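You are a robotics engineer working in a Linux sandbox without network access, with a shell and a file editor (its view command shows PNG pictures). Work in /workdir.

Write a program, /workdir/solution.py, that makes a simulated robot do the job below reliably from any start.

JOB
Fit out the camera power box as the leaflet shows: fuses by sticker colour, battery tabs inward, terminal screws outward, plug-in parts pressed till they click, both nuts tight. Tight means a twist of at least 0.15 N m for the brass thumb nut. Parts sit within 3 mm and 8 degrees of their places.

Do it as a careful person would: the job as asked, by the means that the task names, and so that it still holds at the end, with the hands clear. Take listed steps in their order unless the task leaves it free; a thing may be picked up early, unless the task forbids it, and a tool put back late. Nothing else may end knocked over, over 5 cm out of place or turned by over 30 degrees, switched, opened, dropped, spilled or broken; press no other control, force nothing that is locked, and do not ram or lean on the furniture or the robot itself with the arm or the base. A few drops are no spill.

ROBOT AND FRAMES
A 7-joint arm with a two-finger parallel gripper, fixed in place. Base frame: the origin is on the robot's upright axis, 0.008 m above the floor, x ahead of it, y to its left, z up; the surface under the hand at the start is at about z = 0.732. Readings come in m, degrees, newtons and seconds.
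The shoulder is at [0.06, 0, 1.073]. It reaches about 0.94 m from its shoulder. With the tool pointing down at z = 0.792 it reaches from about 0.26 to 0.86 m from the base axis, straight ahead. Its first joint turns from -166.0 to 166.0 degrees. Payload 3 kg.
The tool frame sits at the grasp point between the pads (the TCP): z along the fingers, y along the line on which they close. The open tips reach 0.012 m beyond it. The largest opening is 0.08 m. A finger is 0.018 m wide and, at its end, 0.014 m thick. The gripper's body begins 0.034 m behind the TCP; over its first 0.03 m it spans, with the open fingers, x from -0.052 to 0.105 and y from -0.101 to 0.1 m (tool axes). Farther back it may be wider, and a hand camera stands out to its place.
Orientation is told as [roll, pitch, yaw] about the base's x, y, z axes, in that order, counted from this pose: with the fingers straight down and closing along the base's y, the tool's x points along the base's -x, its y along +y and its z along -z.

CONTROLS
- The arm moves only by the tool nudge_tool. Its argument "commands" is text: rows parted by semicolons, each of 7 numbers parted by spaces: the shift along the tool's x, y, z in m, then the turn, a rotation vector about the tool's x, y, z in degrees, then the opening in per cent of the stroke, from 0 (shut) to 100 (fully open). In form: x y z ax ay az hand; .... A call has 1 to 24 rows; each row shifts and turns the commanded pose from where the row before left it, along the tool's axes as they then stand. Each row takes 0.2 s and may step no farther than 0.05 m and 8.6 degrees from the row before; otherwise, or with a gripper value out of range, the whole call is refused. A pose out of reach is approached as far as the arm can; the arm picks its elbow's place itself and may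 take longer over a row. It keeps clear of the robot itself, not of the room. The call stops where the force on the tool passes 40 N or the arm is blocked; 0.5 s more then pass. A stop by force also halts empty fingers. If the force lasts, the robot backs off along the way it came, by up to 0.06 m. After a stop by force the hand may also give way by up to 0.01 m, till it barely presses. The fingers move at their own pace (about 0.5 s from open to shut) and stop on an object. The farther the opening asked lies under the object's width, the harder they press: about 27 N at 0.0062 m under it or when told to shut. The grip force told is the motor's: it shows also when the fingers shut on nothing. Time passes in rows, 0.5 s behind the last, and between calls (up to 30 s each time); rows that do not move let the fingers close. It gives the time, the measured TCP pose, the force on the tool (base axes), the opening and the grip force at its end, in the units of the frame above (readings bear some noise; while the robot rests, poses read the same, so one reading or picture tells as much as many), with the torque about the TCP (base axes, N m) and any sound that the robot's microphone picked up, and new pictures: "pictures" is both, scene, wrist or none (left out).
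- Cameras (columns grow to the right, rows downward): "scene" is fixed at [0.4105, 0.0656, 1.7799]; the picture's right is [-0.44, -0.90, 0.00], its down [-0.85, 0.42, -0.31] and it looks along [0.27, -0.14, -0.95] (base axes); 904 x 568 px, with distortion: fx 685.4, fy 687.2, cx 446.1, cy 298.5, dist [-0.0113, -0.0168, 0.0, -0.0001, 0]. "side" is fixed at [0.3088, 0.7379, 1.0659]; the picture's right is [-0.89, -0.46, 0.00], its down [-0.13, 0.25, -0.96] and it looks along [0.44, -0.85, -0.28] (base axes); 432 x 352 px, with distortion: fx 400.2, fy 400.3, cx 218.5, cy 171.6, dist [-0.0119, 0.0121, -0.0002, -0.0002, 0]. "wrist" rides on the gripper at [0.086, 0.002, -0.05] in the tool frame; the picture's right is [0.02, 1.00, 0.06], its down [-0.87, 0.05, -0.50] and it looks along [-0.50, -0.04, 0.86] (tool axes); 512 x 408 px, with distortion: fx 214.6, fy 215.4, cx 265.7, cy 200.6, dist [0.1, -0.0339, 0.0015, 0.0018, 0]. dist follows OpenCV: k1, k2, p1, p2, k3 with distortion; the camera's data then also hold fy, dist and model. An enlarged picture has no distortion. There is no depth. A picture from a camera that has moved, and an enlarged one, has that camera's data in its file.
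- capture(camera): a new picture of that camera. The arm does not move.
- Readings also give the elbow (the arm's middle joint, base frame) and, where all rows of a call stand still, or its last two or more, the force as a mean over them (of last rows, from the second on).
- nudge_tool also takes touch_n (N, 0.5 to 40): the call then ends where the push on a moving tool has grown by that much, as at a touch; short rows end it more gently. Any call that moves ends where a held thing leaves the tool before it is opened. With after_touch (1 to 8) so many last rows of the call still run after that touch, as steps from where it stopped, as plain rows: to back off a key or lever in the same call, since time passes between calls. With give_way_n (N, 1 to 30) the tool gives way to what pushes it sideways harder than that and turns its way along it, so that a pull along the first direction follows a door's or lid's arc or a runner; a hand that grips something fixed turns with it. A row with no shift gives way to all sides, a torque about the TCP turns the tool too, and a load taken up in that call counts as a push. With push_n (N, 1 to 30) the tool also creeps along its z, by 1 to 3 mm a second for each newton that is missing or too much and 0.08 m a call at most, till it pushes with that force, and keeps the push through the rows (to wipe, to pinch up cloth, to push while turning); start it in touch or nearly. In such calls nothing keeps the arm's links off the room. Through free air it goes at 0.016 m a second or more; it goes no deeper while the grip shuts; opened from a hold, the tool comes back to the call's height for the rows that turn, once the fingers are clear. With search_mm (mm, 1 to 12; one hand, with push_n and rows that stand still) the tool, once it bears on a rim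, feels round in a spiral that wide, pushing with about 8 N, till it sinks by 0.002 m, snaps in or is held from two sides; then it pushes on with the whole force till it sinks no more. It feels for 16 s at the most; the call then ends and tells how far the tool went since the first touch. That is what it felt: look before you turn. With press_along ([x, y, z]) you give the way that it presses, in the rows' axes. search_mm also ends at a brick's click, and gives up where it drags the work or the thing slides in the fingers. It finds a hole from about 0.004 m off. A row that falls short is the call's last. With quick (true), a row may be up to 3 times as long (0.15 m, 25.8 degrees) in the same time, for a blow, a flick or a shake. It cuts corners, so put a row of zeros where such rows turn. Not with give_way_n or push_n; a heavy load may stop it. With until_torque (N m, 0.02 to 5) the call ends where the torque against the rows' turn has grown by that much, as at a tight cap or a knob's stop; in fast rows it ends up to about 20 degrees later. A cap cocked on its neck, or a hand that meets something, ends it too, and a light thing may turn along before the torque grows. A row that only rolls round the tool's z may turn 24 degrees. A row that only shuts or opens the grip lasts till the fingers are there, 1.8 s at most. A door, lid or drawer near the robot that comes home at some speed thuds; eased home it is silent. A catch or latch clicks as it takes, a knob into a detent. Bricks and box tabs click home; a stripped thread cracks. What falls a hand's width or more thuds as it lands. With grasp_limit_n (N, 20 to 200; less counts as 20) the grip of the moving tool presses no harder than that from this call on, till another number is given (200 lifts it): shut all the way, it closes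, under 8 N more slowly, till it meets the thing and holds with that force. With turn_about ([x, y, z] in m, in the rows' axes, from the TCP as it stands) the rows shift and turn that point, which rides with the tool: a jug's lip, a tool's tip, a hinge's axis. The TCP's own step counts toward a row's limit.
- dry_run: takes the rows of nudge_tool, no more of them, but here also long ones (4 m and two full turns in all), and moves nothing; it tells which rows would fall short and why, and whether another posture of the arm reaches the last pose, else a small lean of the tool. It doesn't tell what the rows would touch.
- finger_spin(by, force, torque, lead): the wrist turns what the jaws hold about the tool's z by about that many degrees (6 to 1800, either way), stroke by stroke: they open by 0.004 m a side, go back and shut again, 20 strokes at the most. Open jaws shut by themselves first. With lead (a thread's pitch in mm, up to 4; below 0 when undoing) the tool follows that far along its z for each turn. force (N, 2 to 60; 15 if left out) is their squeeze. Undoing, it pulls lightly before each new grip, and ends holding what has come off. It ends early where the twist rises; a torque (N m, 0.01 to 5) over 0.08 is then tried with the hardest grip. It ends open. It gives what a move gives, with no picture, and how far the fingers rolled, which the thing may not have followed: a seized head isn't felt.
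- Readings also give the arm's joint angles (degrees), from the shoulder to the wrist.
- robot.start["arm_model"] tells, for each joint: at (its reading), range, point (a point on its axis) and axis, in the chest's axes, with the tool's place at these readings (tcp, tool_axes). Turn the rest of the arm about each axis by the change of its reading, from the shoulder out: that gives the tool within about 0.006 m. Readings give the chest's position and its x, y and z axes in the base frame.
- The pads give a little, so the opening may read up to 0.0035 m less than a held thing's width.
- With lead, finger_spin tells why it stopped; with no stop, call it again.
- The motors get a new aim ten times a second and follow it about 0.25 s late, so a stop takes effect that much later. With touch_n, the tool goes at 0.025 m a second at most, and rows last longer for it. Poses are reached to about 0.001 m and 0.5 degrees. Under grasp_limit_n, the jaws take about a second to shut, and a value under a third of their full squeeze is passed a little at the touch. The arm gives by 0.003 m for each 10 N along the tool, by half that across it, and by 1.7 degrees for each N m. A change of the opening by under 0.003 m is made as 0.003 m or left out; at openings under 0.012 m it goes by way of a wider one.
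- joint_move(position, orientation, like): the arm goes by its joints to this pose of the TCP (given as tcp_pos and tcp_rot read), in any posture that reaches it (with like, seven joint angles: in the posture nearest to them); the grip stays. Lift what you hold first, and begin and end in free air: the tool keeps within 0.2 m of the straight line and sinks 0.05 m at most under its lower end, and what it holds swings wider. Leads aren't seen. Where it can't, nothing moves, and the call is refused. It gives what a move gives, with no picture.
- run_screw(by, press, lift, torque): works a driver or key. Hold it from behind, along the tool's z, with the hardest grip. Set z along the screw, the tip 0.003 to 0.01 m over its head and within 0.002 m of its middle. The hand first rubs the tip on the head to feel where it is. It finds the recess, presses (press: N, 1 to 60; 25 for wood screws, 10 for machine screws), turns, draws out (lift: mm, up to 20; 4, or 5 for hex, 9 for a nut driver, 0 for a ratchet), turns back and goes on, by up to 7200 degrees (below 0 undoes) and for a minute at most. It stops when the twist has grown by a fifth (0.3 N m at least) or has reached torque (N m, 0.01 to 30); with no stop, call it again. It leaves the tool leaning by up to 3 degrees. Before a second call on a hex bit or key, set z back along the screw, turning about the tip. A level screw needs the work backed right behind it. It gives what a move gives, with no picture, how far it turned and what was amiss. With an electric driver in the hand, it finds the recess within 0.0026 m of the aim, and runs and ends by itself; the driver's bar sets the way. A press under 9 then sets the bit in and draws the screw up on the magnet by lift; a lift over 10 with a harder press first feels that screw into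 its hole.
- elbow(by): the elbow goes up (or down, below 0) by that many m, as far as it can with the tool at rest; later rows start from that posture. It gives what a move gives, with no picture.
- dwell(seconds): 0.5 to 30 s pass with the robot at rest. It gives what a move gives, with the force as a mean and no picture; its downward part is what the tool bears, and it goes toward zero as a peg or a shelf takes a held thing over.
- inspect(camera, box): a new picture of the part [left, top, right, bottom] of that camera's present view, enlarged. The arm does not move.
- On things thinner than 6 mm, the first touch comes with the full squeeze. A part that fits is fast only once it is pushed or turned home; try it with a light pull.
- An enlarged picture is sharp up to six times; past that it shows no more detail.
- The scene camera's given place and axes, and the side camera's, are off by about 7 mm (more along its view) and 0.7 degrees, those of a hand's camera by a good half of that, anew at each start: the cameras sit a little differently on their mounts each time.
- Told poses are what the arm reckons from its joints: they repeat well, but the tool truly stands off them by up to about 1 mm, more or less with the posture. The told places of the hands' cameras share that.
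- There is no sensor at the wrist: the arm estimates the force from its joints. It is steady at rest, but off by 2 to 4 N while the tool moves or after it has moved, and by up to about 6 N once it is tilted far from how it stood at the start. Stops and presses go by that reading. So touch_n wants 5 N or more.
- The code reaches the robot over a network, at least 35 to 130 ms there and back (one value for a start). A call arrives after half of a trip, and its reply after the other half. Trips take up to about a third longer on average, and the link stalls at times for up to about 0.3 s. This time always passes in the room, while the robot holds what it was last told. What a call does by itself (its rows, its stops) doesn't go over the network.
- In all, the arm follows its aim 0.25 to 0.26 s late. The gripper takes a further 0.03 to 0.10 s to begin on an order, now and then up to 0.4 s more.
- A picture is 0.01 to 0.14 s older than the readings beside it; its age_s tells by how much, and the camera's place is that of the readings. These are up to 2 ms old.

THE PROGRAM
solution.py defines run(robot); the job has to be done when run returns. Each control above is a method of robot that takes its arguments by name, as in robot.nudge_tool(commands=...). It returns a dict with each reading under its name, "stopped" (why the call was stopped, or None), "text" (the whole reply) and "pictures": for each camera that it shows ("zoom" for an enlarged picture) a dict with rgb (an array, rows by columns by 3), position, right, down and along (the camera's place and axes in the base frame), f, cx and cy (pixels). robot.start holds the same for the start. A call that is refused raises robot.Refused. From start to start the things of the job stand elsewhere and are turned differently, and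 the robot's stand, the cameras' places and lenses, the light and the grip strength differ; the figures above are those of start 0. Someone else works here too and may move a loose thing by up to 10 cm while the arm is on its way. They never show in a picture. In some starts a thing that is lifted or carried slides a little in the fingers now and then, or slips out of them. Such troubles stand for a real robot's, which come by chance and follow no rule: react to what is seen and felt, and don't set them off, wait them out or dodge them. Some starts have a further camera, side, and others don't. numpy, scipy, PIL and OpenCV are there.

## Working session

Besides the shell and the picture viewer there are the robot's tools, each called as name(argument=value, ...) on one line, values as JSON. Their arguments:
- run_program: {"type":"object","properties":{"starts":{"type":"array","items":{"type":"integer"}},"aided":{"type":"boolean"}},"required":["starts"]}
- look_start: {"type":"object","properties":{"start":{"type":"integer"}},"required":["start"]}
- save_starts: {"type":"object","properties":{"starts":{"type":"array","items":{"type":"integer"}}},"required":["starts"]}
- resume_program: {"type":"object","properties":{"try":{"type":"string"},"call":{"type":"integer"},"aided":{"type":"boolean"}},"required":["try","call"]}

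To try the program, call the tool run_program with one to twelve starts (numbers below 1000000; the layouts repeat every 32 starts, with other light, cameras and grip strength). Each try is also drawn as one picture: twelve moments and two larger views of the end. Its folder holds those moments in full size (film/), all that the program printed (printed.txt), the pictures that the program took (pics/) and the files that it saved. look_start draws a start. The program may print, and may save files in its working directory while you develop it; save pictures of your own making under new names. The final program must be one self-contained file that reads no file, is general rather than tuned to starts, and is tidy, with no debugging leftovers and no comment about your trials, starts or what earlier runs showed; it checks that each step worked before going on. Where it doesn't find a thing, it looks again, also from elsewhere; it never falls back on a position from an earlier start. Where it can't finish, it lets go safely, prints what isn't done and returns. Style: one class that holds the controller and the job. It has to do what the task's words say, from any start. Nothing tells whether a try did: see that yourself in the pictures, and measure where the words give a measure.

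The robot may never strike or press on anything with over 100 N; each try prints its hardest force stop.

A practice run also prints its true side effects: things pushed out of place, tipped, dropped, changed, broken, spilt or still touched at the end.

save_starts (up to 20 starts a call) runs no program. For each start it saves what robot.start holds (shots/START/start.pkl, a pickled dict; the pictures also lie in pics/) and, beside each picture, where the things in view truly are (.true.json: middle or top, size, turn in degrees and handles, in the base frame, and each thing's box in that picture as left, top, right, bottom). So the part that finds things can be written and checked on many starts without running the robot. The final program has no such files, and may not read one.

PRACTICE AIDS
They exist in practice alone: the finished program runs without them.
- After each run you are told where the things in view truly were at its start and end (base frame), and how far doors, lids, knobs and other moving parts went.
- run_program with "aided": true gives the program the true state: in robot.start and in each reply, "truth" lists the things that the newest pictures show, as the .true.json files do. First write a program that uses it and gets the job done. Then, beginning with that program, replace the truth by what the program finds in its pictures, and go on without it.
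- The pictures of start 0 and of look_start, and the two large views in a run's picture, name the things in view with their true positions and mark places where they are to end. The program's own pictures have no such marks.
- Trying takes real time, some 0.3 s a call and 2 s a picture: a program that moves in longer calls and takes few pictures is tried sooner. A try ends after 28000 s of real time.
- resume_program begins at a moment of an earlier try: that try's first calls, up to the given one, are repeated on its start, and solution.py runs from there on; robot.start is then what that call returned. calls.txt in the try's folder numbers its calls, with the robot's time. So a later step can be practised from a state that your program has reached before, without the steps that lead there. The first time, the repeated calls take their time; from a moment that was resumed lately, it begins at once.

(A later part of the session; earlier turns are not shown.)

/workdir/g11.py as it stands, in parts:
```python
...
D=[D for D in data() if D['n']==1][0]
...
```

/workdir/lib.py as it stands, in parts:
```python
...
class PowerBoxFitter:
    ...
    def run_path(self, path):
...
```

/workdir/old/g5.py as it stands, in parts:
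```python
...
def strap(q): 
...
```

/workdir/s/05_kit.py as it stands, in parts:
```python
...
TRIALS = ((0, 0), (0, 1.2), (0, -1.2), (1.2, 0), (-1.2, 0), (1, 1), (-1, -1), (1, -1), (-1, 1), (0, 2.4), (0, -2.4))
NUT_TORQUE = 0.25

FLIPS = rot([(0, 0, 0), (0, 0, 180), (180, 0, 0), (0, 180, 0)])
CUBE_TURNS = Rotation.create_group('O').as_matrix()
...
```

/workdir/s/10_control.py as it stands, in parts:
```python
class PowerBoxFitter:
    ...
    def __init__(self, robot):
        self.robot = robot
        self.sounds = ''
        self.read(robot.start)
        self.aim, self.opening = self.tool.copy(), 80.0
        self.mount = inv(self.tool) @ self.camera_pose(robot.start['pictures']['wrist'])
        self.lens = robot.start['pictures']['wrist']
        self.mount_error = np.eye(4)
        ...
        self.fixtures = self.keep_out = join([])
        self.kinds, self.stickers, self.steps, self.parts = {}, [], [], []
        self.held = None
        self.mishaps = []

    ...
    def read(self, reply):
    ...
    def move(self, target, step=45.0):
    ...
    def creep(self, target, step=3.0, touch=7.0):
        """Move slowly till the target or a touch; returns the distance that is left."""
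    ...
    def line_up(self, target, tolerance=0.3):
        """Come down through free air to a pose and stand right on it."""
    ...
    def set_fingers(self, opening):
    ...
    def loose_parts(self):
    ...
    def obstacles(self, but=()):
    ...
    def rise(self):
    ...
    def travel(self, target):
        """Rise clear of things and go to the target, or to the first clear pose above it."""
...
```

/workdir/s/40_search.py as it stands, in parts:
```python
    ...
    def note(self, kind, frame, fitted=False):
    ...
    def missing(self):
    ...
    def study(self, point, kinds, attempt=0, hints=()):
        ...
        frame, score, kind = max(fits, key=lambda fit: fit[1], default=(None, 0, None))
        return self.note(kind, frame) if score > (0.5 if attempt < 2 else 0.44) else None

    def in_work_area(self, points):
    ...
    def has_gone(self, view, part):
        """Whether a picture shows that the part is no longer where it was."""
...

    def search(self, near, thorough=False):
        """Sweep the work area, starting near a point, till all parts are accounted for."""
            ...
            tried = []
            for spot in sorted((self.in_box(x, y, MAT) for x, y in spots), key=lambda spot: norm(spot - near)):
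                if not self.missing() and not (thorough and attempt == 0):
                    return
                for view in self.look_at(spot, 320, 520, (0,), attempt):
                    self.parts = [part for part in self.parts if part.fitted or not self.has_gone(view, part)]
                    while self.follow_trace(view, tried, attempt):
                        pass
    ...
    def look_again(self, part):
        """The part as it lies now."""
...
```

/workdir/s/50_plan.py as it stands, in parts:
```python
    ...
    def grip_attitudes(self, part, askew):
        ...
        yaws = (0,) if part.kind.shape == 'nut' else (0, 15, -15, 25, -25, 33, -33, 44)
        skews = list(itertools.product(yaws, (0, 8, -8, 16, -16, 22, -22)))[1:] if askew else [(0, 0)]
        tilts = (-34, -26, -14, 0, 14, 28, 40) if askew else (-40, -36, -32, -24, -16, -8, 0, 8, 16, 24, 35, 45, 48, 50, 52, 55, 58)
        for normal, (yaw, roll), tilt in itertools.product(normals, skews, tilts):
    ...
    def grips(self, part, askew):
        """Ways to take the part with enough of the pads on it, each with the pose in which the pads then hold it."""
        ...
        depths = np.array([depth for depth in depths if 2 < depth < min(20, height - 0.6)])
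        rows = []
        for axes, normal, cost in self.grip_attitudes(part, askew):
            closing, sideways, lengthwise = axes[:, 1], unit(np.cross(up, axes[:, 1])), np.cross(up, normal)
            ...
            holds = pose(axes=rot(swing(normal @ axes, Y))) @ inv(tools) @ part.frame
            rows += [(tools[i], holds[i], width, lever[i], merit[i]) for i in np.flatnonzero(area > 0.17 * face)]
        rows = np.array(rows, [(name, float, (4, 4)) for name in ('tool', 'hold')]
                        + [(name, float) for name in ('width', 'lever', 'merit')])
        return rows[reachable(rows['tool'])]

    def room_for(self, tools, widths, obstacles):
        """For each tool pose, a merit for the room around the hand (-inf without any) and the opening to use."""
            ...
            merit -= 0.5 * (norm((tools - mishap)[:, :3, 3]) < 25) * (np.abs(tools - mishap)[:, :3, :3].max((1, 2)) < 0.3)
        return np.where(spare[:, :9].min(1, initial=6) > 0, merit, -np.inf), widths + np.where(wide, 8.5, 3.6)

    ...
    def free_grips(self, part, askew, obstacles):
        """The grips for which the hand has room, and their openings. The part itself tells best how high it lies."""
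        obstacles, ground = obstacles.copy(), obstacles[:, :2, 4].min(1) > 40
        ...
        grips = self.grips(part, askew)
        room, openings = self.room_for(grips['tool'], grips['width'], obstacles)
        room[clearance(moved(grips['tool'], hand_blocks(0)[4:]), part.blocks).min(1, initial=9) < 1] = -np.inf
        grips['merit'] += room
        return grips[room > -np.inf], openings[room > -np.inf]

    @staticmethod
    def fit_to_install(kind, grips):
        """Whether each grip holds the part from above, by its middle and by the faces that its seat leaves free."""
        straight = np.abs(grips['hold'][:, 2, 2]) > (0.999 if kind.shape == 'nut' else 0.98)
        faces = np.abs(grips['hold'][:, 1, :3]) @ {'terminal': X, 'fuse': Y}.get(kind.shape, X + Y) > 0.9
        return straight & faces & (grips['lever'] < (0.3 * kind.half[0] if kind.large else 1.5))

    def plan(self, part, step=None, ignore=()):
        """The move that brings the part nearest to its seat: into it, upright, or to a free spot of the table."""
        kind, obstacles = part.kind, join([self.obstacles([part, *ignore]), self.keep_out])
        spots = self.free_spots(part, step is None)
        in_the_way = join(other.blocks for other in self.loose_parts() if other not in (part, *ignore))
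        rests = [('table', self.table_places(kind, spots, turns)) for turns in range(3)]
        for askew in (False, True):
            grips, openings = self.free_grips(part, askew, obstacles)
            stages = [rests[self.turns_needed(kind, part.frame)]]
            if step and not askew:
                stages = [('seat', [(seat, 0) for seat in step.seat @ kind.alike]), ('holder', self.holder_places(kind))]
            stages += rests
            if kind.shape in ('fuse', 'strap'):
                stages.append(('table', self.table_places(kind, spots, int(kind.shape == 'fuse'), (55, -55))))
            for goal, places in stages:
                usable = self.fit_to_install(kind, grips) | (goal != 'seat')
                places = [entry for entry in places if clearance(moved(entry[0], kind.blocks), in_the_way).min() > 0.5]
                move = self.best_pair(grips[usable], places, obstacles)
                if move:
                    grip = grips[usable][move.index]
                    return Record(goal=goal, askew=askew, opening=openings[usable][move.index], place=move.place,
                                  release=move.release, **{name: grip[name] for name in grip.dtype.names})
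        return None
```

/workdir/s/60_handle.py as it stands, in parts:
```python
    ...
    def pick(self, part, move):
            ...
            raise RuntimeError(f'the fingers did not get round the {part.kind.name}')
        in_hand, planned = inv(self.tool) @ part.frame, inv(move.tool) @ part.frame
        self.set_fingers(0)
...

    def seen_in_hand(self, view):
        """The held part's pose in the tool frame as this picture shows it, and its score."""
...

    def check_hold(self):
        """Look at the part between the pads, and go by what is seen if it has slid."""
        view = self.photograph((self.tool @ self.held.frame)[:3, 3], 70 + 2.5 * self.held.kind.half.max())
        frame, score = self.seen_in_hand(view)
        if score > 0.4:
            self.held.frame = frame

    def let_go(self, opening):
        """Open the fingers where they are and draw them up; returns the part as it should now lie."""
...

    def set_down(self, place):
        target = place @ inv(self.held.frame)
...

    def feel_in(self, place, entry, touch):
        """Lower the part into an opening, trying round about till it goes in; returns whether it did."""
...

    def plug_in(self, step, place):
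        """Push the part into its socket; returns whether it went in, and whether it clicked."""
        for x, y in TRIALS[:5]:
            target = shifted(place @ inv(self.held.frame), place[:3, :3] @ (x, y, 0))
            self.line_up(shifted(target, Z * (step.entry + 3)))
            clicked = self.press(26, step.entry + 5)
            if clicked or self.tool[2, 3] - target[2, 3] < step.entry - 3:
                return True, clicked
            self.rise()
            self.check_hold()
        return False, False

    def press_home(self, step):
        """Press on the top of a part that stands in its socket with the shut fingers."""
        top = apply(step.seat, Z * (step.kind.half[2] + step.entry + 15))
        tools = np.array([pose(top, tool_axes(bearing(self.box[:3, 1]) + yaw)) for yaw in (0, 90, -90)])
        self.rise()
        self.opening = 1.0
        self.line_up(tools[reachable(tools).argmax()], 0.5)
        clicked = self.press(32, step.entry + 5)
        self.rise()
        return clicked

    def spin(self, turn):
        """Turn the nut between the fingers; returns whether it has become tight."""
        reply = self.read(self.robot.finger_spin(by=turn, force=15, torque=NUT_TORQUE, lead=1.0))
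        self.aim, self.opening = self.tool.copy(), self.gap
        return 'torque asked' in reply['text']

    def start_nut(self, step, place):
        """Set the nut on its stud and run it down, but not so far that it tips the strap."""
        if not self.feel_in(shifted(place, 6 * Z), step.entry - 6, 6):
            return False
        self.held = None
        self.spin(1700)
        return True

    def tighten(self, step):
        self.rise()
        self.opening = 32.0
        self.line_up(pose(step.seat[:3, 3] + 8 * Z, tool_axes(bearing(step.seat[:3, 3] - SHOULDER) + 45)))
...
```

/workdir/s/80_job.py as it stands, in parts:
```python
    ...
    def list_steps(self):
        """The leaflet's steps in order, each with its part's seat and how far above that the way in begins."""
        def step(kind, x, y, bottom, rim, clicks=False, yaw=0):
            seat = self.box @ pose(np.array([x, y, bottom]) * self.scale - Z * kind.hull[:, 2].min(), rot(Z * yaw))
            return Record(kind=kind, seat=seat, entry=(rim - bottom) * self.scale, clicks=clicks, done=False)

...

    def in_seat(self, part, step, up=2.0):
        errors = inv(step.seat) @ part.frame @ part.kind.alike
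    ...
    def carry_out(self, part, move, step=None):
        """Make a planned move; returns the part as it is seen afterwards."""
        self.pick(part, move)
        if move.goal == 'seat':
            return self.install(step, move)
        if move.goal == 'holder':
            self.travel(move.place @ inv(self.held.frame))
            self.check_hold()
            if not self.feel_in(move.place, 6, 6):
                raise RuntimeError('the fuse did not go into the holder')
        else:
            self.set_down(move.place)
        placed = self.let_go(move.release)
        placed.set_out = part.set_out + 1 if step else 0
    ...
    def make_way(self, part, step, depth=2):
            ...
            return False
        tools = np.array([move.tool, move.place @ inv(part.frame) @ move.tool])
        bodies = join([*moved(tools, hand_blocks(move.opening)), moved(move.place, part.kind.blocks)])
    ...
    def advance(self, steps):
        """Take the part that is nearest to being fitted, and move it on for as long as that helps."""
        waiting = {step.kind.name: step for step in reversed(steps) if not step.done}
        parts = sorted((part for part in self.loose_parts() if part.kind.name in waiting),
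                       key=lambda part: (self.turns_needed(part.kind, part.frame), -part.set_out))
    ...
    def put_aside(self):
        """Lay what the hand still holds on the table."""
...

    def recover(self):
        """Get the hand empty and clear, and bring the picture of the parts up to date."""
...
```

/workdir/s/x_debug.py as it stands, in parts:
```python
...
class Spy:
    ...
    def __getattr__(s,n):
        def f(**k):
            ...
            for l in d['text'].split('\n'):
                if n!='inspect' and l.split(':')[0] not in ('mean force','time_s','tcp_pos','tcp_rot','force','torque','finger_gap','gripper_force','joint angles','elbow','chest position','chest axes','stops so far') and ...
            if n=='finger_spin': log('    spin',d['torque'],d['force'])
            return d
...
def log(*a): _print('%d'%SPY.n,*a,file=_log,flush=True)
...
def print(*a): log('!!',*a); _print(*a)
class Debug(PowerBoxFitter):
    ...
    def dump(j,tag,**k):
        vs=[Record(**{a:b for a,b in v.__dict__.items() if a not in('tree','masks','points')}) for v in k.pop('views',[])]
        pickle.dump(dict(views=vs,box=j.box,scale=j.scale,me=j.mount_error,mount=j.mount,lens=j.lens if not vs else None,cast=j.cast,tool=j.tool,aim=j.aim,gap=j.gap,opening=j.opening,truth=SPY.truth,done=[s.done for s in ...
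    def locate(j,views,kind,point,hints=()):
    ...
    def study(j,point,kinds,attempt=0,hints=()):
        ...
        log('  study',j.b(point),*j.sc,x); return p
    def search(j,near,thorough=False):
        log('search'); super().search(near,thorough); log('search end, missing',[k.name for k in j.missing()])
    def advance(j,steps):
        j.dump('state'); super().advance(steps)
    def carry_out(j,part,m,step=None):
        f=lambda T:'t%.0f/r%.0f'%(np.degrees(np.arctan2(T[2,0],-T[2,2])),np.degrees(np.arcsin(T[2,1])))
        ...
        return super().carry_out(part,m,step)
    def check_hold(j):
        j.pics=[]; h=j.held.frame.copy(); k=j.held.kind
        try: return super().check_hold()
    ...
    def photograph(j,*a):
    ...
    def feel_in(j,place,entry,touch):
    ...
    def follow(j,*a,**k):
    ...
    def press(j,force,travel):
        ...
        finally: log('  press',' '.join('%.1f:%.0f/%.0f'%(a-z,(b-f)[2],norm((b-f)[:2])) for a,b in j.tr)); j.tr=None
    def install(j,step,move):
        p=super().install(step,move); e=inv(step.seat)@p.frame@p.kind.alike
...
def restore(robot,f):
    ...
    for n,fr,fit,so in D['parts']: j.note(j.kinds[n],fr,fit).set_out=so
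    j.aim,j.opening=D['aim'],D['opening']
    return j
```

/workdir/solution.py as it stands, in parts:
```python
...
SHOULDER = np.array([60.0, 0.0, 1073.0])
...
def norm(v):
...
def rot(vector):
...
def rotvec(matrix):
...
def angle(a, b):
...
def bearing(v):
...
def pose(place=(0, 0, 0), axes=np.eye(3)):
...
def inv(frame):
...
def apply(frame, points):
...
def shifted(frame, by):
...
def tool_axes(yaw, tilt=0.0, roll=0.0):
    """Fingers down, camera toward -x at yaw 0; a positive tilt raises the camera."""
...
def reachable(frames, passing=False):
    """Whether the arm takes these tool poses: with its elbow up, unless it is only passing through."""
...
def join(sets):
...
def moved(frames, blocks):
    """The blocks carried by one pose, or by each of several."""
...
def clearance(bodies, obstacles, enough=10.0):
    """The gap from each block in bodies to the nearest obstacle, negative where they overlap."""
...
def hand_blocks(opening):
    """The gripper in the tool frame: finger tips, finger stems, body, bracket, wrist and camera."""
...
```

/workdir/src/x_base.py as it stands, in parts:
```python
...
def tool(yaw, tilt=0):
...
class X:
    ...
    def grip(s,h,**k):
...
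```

```bash
cd /workdir && python - <<'E'
p='s/50_plan.py'; s=open(p).read()
s=s.replace("(0, 8, -8, 16, -16, 22, -22)))[1:]","(0, 8, -8, 13, -13, 18, -18, 25, -25)))[1:]").replace("(-34, -26, -14, 0, 14, 28, 40) if askew","(-34, -26, -14, 0, 14, 28, 40, 50) if askew")
s=s.replace("widths + np.where(wide, 8.5, 3.6)","np.minimum(widths + np.where(wide, 8.5, 3.6), 80)")
open(p,'w').write(s)

p='s/40_search.py'; s=open(p).read()
s=s.replace('''        return self.note(kind, frame) if score > (0.5 if attempt < 2 else 0.44) else None
''','''        expected = score > 0 and any(norm((frame - hint)[:3, 3]) < 3 for hint in hints)
        return self.note(kind, frame) if score > (0.42 if expected or attempt > 1 else 0.5) else None
''')
s=s.replace('''                    self.parts = [part for part in self.parts if part.fitted or not self.has_gone(view, part)]
''','''                    for part in [part for part in self.loose_parts() if self.has_gone(view, part)]:
                        self.parts.remove(part)
                        self.study(part.frame[:3, 3], [part.kind], 0, [part.frame])
''')
open(p,'w').write(s)

p='s/60_handle.py'; s=open(p).read()
old=s[s.index("        in_hand, planned = inv(self.tool)"):s.index("    def seen_in_hand")]
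new='''        short = (inv(self.tool) @ move.tool)[:3, 3] * (1, 0, 1)
        self.set_fingers(0)
        width = np.ptp(part.kind.hull @ move.hold[1, :3])
        if self.gap < 2 or not move.askew and abs(self.gap + 1 - width) > 2.5:
            self.mishaps.append(move.tool)
            raise RuntimeError(f'the fingers did not take the {part.kind.name}')
        self.parts.remove(part)
        self.held = Record(kind=part.kind, frame=shifted(move.hold, short))
        self.held.view = self.photograph((self.tool @ self.held.frame)[:3, 3], 25 + 3 * self.held.kind.half.max())
        self.move(shifted(self.aim, 6 * Z), 3)

'''
s=s.replace(old,new)
old=s[s.index("    def check_hold"):s.index("    def let_go")]
s=s.replace(old,'''    def check_hold(self):
        """Look at the part between the pads, and go by what is seen if it has slid."""
        view = self.photograph((self.tool @ self.held.frame)[:3, 3], 25 + 3 * self.held.kind.half.max())

''')
old=s[s.index("    def plug_in"):]
new='''    def plug_in(self, step, place):
        """Push the part into its socket; returns whether it went in."""
        for x, y in TRIALS[:5]:
            target = shifted(place @ inv(self.held.frame), place[:3, :3] @ (x, y, 0))
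            self.line_up(shifted(target, Z * (step.entry + 3)))
            step.clicked = self.press(26, step.entry + 5)
            if step.clicked or self.tool[2, 3] - target[2, 3] < step.entry - 3:
                return True
            self.rise()
            self.check_hold()
        return False

    def stand_over(self, part, point, opening):
        """Bring the empty fingers straight down to a point over the part, turned so that the hand has room."""
        tools = np.array([pose(point, tool_axes(bearing(point - SHOULDER) + yaw)) for yaw in (45, 0, 90, -45)])
        room = clearance(moved(shifted(tools, -10 * Z), hand_blocks(opening)[2:]), self.obstacles([part])).min(1)
        self.rise()
        self.opening = opening
        self.line_up(tools[np.argmax(room + 100 * reachable(tools))], 0.4)

    def press_home(self, step, part):
        """Press on a part that stands in its socket with the shut fingers."""
        self.stand_over(part, apply(step.seat, Z * (step.kind.half[2] + step.entry + 15)), 1.0)
        step.clicked = self.press(33, step.entry + 5)

    def spin(self, turn, squeeze=60, torque=NUT_TORQUE):
        """Turn the nut between the fingers, then unwind the wrist; returns whether the nut has become tight."""
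        reply = self.read(self.robot.finger_spin(by=turn, force=squeeze, torque=torque, lead=1.0))
        self.aim, self.opening = self.tool.copy(), self.gap
        self.follow([self.aim @ pose(axes=rot(-Z * back)) for back in np.arange(8, self.joints[6] - 50, 8)])
        return 'torque asked' in reply['text']

    def start_nut(self, step, place):
        """Set the nut on its stud and run it down, but not so far that it tips the strap."""
        if not self.feel_in(shifted(place, 6 * Z), step.entry - 6, 6):
            return False
        self.held = None
        for _ in range(2):
            self.spin(900, 15)
        return True

    def tighten(self, step, part):
        """Turn the nut till it resists with the torque, and give it a last firm twist."""
        self.stand_over(part, part.frame[:3, 3] + 6 * Z, 32.0)
        step.tight = any(self.spin(700) for _ in range(4))
        self.spin(70, torque=1.5 * NUT_TORQUE)

'''
s=s.replace(old,new); open(p,'w').write(s)

p='s/05_kit.py'; s=open(p).read(); s=s.replace("NUT_TORQUE = 0.25","NUT_TORQUE = 0.2"); open(p,'w').write(s)

p='s/80_job.py'; s=open(p).read()
s=s.replace("clicks=clicks, done=False)","clicks=clicks, clicked=False,\n                          tight=False, done=False)")
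old=s[s.index("    def in_seat"):s.index("    def carry_out")]
new='''    @staticmethod
    def in_seat(part, step, up=2.2, lean=6.5):
        errors = inv(step.seat) @ part.frame @ part.kind.alike
        turned = angle(errors[0, :3, 2], Z) if part.kind.shape == 'nut' else norm(rotvec(errors)).min()
        return part.kind is step.kind and norm(errors[0, :2, 3]) < 2.4 and -2.2 < errors[0, 2, 3] < up and turned < lean

    def check_seat(self, step, part):
        """Judge a part at its seat, after sending it home if it stands short of that; returns it as last seen."""
        if self.in_seat(part, step, step.entry, 12):
            if step.clicks and not step.clicked:
                self.press_home(step, part)
                part = self.look_again(part)
            elif step.kind.shape == 'nut' and not self.in_seat(part, step):
                self.tighten(step, part)
                part = self.look_again(part)
        step.done = part.fitted = self.in_seat(part, step) and step.clicked == step.clicks
        return part

    def install(self, step, move):
        """Bring the held part into its seat and check it there."""
        if step.clicks:
            entered = self.plug_in(step, move.place)
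        elif step.kind.shape == 'nut':
            entered = self.start_nut(step, move.place)
        else:
            entered = self.feel_in(move.place, step.entry, 9)
        if not entered:
            raise RuntimeError(f'the {step.kind.name} did not go in')
        part = self.let_go(move.release) if self.held else self.note(step.kind, step.seat)
        return self.check_seat(step, self.look_again(part))

'''
s=s.replace(old,new)
s=s.replace('''        self.pick(part, move)
        if move.goal == 'seat':
            return self.install(step, move)
        if move.goal == 'holder':
            self.travel(move.place @ inv(self.held.frame))
            self.check_hold()
            if not self.feel_in(move.place, 6, 6):
                raise RuntimeError('the fuse did not go into the holder')
        else:
            self.set_down(move.place)
''','''        self.pick(part, move)
        self.travel(move.place @ inv(self.held.frame))
        self.check_hold()
        if move.goal == 'seat':
            return self.install(step, move)
        if move.goal == 'table':
            self.creep(shifted(move.place @ inv(self.held.frame), -0.7 * Z))
        elif not self.feel_in(move.place, 6, 6):
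            raise RuntimeError('the fuse did not go into the holder')
''')
s=s.replace("move.place @ inv(part.frame) @ move.tool]","move.place @ inv(move.hold)]")
s=s.replace('''        waiting = {step.kind.name: step for step in reversed(steps) if not step.done}
''','''        for step, part in itertools.product(steps, self.loose_parts()):
            if not step.done and self.in_seat(part, step, step.entry, 12) and self.check_seat(step, part).fitted:
                return
        waiting = {step.kind.name: step for step in reversed(steps) if not step.done}
''')
old=s[s.index("    def recover"):]
new='''    def clear_hand(self):
        """Get the hand empty and clear of things."""
        if self.held:
            self.put_aside()
        if self.opening < self.gap - 1:
            self.set_fingers(self.gap + 4)
        self.rise()
        self.opening = 80.0

    def persist(self, action, finished, tries):
        """Repeat an action till it is finished, taking stock anew after each failure; returns whether it was."""
        for _ in range(tries):
            if finished():
                break
            try:
                if self.unsure:
                    place = self.tool[:3, 3]
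                    self.clear_hand()
                    if self.steps:
                        self.search(place)
                        self.unsure = False
                action()
            except (RuntimeError, self.robot.Refused) as trouble:
                print(f'Trying again: {trouble}')
                self.unsure = True
        return finished()

    def tighten_nuts(self, steps):
        """Tighten the nuts in turn, since each one tips the strap under the other."""
        for step in (steps[1], steps[0], steps[1]):
            self.tighten(step, next(part for part in self.parts if self.in_seat(part, step)))

    def fit_out(self):
        """Take the leaflet's steps in order, up to one that cannot be done."""
        for steps in self.groups:
            if not self.persist(lambda: self.advance(steps), lambda: all(step.done for step in steps), 8 + 5 * len(steps)):
                return
            if steps[0].kind.shape == 'nut':
                if not self.persist(lambda: self.tighten_nuts(steps), lambda: all(step.tight for step in steps), 3):
                    return

    def withdraw(self):
        self.clear_hand()
        self.travel(self.home)

    def run(self):
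        if self.persist(self.measure_box, lambda: bool(self.stickers), 3):
            self.groups = self.list_steps()
            self.steps = sum(self.groups, [])
            self.fit_out()
            left = [step.kind.name for step in self.steps if not step.done]
            left += ['tightening a nut' for step in self.steps if step.kind.shape == 'nut' and not step.tight]
        else:
            left = ['the whole job, as the box could not be made out']
        self.unsure = False
        self.withdraw()
        print(f'Not done: {", ".join(left)}.' if left else 'The power box is fitted out.')
'''
s=s.replace(old,new); open(p,'w').write(s)

p='s/40_search.py'; s=open(p).read()
s=s.replace("def search(self, near, thorough=False)","def search(self, near)").replace("if not self.missing() and not (thorough and attempt == 0):","if attempt and not self.missing():")
open(p,'w').write(s)
p='s/10_control.py'; s=open(p).read()
s=s.replace("self.aim, self.opening = self.tool.copy(), 80.0\n        self.mount =","self.home, self.aim, self.opening = self.tool.copy(), self.tool.copy(), 80.0\n        self.mount =")
s=s.replace("self.kinds, self.stickers, self.steps, self.parts = {}, [], [], []\n        self.held = None\n","self.kinds, self.stickers, self.groups, self.steps, self.parts = {}, [], [], [], []\n        self.held, self.unsure = None, True\n")
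open(p,'w').write(s)
p='s/x_debug.py'; s=open(p).read()
s=s.replace("def search(j,near,thorough=False)","def search(j,near)").replace("super().search(near,thorough)","super().search(near)")
s=s.replace("j.pics=[]; h=j.held.frame.copy()","j.pics=[j.held.view]; h=j.held.frame.copy()")
s=s.replace("done=[s.done for s in j.steps],","done=[s.done for s in j.steps],flags=[(s.clicked,s.tight) for s in j.steps],home=j.home,")
s=s.replace("    j.aim,j.opening=D['aim'],D['opening']\n","    j.aim,j.opening,j.home,j.unsure=D['aim'],D['opening'],D['home'],False\n    for s,f in zip(j.steps,D['flags']): s.clicked,s.tight=f\n")
s=s.replace("if n=='finger_spin': log('    spin',d['torque'],d['force'])","if n=='finger_spin': log('    spin',k['by'],re.findall(r'rolled: (\\S+)',d['text']),[l[:60] for l in d['text'].split('\\n') if 'stopped' in l or 'heard' in l])").replace("and n!='elbow'","and n not in('elbow','finger_spin')")
s=s.replace("    def install(j","    def press_home(j,*a):\n        log('  PRESS_HOME'); super().press_home(*a)\n    def install(j")
open(p,'w').write(s)
E
python g11.py | cut -c1-150 | grep -v '^820\|^890'; python g8.py 0 13| grep start; ./mk; python -m pyflakes solution.py 2>&1 | head
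```

```text
supply (-274, 155)
840 T t-16/r0 L0     |T t-24/r0 L0     |T* t-26/r0 L0    |T* t-26/r0 L0    |T* t40/r0 L0     |T* t28/r0 L0     |T t45/r0 L12     |T t24/r0 L0      
860 T t24/r0 L0      |T t-32/r0 L0     |T* t-34/r0 L0    |T* t40/r0 L0     |T* t-26/r-13 L1  |T* t40/r0 L0     |T* t-34/r0 L0    |T t-32/r0 L0     
875 T t35/r0 L0      |T t-36/r0 L12    |T* t40/r8 L1     |T* t-34/r-13 L1  |NONE             |T* t-34/r13 L1   |T* t40/r0 L0     |T t35/r0 L12     
supply (-190, 165)
840 T t16/r0 L0      |T t-24/r0 L0     |T t35/r0 L23     |T* t-26/r0 L0    |T* t40/r0 L0     |T* t28/r0 L0     |T t45/r0 L12     |T t24/r0 L0      
860 T t-24/r0 L0     |T t45/r0 L0      |T* t40/r0 L0     |T* t40/r0 L0     |T* t-26/r-13 L1  |T* t40/r0 L0     |T* t-34/r0 L0    |T t-32/r0 L0     
875 T t35/r0 L0      |T t-32/r0 L23    |T* t40/r8 L1     |T* t40/r13 L1    |NONE             |T* t-34/r13 L1   |T* t40/r0 L0     |T t35/r0 L12     
battery (380, 150)
840 T t-24/r0 L11    |T* t40/r0 L0     |T* t0/r-13 L1    |T* t0/r-13 L0    |T* t0/r13 L0     |T* t28/r0 L0     |T t-40/r0 L0     |T t24/r0 L0      
860 T t-36/r0 L0     |T* t-34/r0 L0    |T* t-14/r-18 L0  |T* t0/r-18 L2    |T* t0/r-18 L0    |T* t40/r0 L0     |T* t40/r0 L0     |T t-32/r0 L0     
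875 T t-40/r0 L0     |T* t-34/r0 L0    |T* t-26/r-18 L0  |T* t-14/r-18 L21 |T* t40/r-13 L25  |T* t-34/r8 L2    |T* t40/r0 L0     |T t-40/r0 L0     
battery (270, 160)
840 T t-16/r0 L0     |T t-24/r0 L0     |T t48/r0 L0      |T* t-26/r0 L0    |T* t0/r-13 L0    |T* t-26/r0 L0    |T t-32/r0 L11    |T t24/r0 L0      
860 T t-24/r0 L0     |T t-32/r0 L0     |T* t-26/r0 L0    |T* t40/r0 L0     |T* t0/r-18 L0    |T* t40/r0 L0     |T* t40/r0 L0     |T t35/r0 L0      
875 T t-32/r0 L0     |T t-36/r0 L0     |T* t-34/r0 L0    |T* t-34/r-8 L10  |T* t40/r-13 L25  |T* t40/r-8 L2    |T* t40/r0 L0     |T t45/r0 L0      
== start 0 shoulder [ -34. -596.  318.] (34, 0, 1, []) 15s
== start 13 shoulder [ -26. -628.  304.] (39, 0, 2, []) 18s
1605 solution.py
python3.13: No module named pyflakes
```

```bash
cd /workdir && python - <<'E'
p='s/60_handle.py'; s=open(p).read()
s=s.replace(s[s.index("    def set_down"):s.index("    def feel_in")],''); open(p,'w').write(s)
p='s/00_head.py'; s=open(p).read()
p='s/50_plan.py'; s=open(p).read()
s=s.replace('''        room, openings = self.room_for(grips['tool'], grips['width'], obstacles)
        room[clearance(moved(grips['tool'], hand_blocks(0)[4:]), part.blocks).min(1, initial=9) < 1] = -np.inf
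        grips['merit'] += room
        return grips[room > -np.inf], openings[room > -np.inf]
''','''        for batch in np.array_split(grips, len(grips) // 2000 + 1):
            room, batch['opening'] = self.room_for(batch['tool'], batch['width'], obstacles)
            room[clearance(moved(batch['tool'], hand_blocks(0)[4:]), part.blocks).min(1, initial=9) < 1] = -np.inf
            batch['merit'] += room
        return grips[grips['merit'] > -np.inf]
''').replace("The grips for which the hand has room, and their openings.","The grips for which the hand has room.")
s=s.replace('''            rows += [(tools[i], holds[i], width, lever[i], merit[i]) for i in np.flatnonzero(area > 0.17 * face)]
        rows = np.array(rows, [(name, float, (4, 4)) for name in ('tool', 'hold')]
                        + [(name, float) for name in ('width', 'lever', 'merit')])
        return rows[reachable(rows['tool'])]
''','''            good = np.flatnonzero((area > 0.17 * face) & reachable(tools))
            rows.append(np.array([(tools[i], holds[i], width, width, lever[i], merit[i]) for i in good], GRIP))
        return np.concatenate(rows)
''').replace("        rows = []\n        for axes, normal","        rows = [np.zeros(0, GRIP)]\n        for axes, normal")
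s=s.replace("grips, openings = self.free_grips(","grips = self.free_grips(")
s=s.replace('''                    return Record(goal=goal, askew=askew, opening=openings[usable][move.index], place=move.place,
                                  release=move.release, **{name: grip[name] for name in grip.dtype.names})''','''                    return Record(goal=goal, askew=askew, place=move.place, release=move.release,
                                  **dict(zip(GRIP.names, grip)))''')
open(p,'w').write(s)
p='s/05_kit.py'; s=open(p).read()
s=s.replace("FLIPS = rot(","""GRIP = np.dtype([('tool', float, (4, 4)), ('hold', float, (4, 4)), ('width', float), ('opening', float),
                 ('lever', float), ('merit', float)])
FLIPS = rot(""",1)
open(p,'w').write(s)
E
python -c "
import sys,resource; sys.argv=['g8.py','13']; import runpy; runpy.run_path('g8.py',run_name='__main__'); print(resource.getrusage(0).ru_maxrss/1000,'MB')" | tail -32; ./mk; free -m
```

```text
orange fuse table t0/r-0>t-0/r0 cx o8,8 n1
orange fuse holder t50/r0>t-32/r0 cx o8,8 n0 h4
orange fuse seat t0/r-8>t-0/r0 cy o8,8 n0
purple fuse holder t48/r0>t-34/r-0 cx o8,8 n0 h3
purple fuse seat t0/r8>t-0/r0 cy o8,8 n0
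orange fuse table* t0/r0>t-0/r-0 cz o8,8 n1
orange fuse holder t50/r0>t-32/r-0 cx o8,8 n0 h4
orange fuse seat t0/r8>t-0/r0 cy o8,8 n0
purple fuse table t0/r-0>t-0/r-0 cx o8,8 n1
purple fuse holder t50/r0>t-32/r0 cx o8,8 n0 h4
purple fuse seat t0/r-8>t-0/r0 cy o8,8 n0
red fuse table t-0/r0>t-0/r-0 cx o8,8 n1
red fuse holder t50/r0>t-32/r-0 cx o8,8 n0 h4
red fuse seat t0/r8>t-0/r0 cy o8,8 n0
terminal table t-36/r-0>t54/r-0 cx o8,8 n0
terminal seat t0/r0>t0/r0 cx o8,8 n0
terminal table t0/r0>t0/r0 cz o8,8 n1
terminal table t-36/r0>t54/r-0 cx o9,9 n0
terminal seat t0/r0>t0/r0 cx o9,4 n0
terminal table t-0/r-0>t0/r0 cz o8,8 n1
terminal table t55/r0>t-35/r0 cx o8,8 n0
terminal seat t0/r0>t0/r0 cx o8,4 n0
terminal table t-32/r0>t58/r0 cx o8,8 n0
terminal seat t0/r0>t0/r0 cx o8,4 n0
terminal table t-0/r0>t-0/r0 cx o9,9 n1
terminal table t-36/r0>t54/r0 cx o8,8 n0
terminal seat t0/r0>t0/r0 cx o8,4 n0
terminal table t-0/r-0>t-0/r0 cz o8,8 n1
terminal table t-36/r0>t54/r0 cx o8,8 n0
terminal seat t0/r0>t0/r0 cx o8,4 n0
== start 13 shoulder [ -26. -628.  304.] (39, 0, 2, []) 21s
362.956 MB
1601 solution.py
               total        used        free      shared  buff/cache   available
Mem:            3984         396        2982          13         829        3587
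Swap:              0           0           0
```

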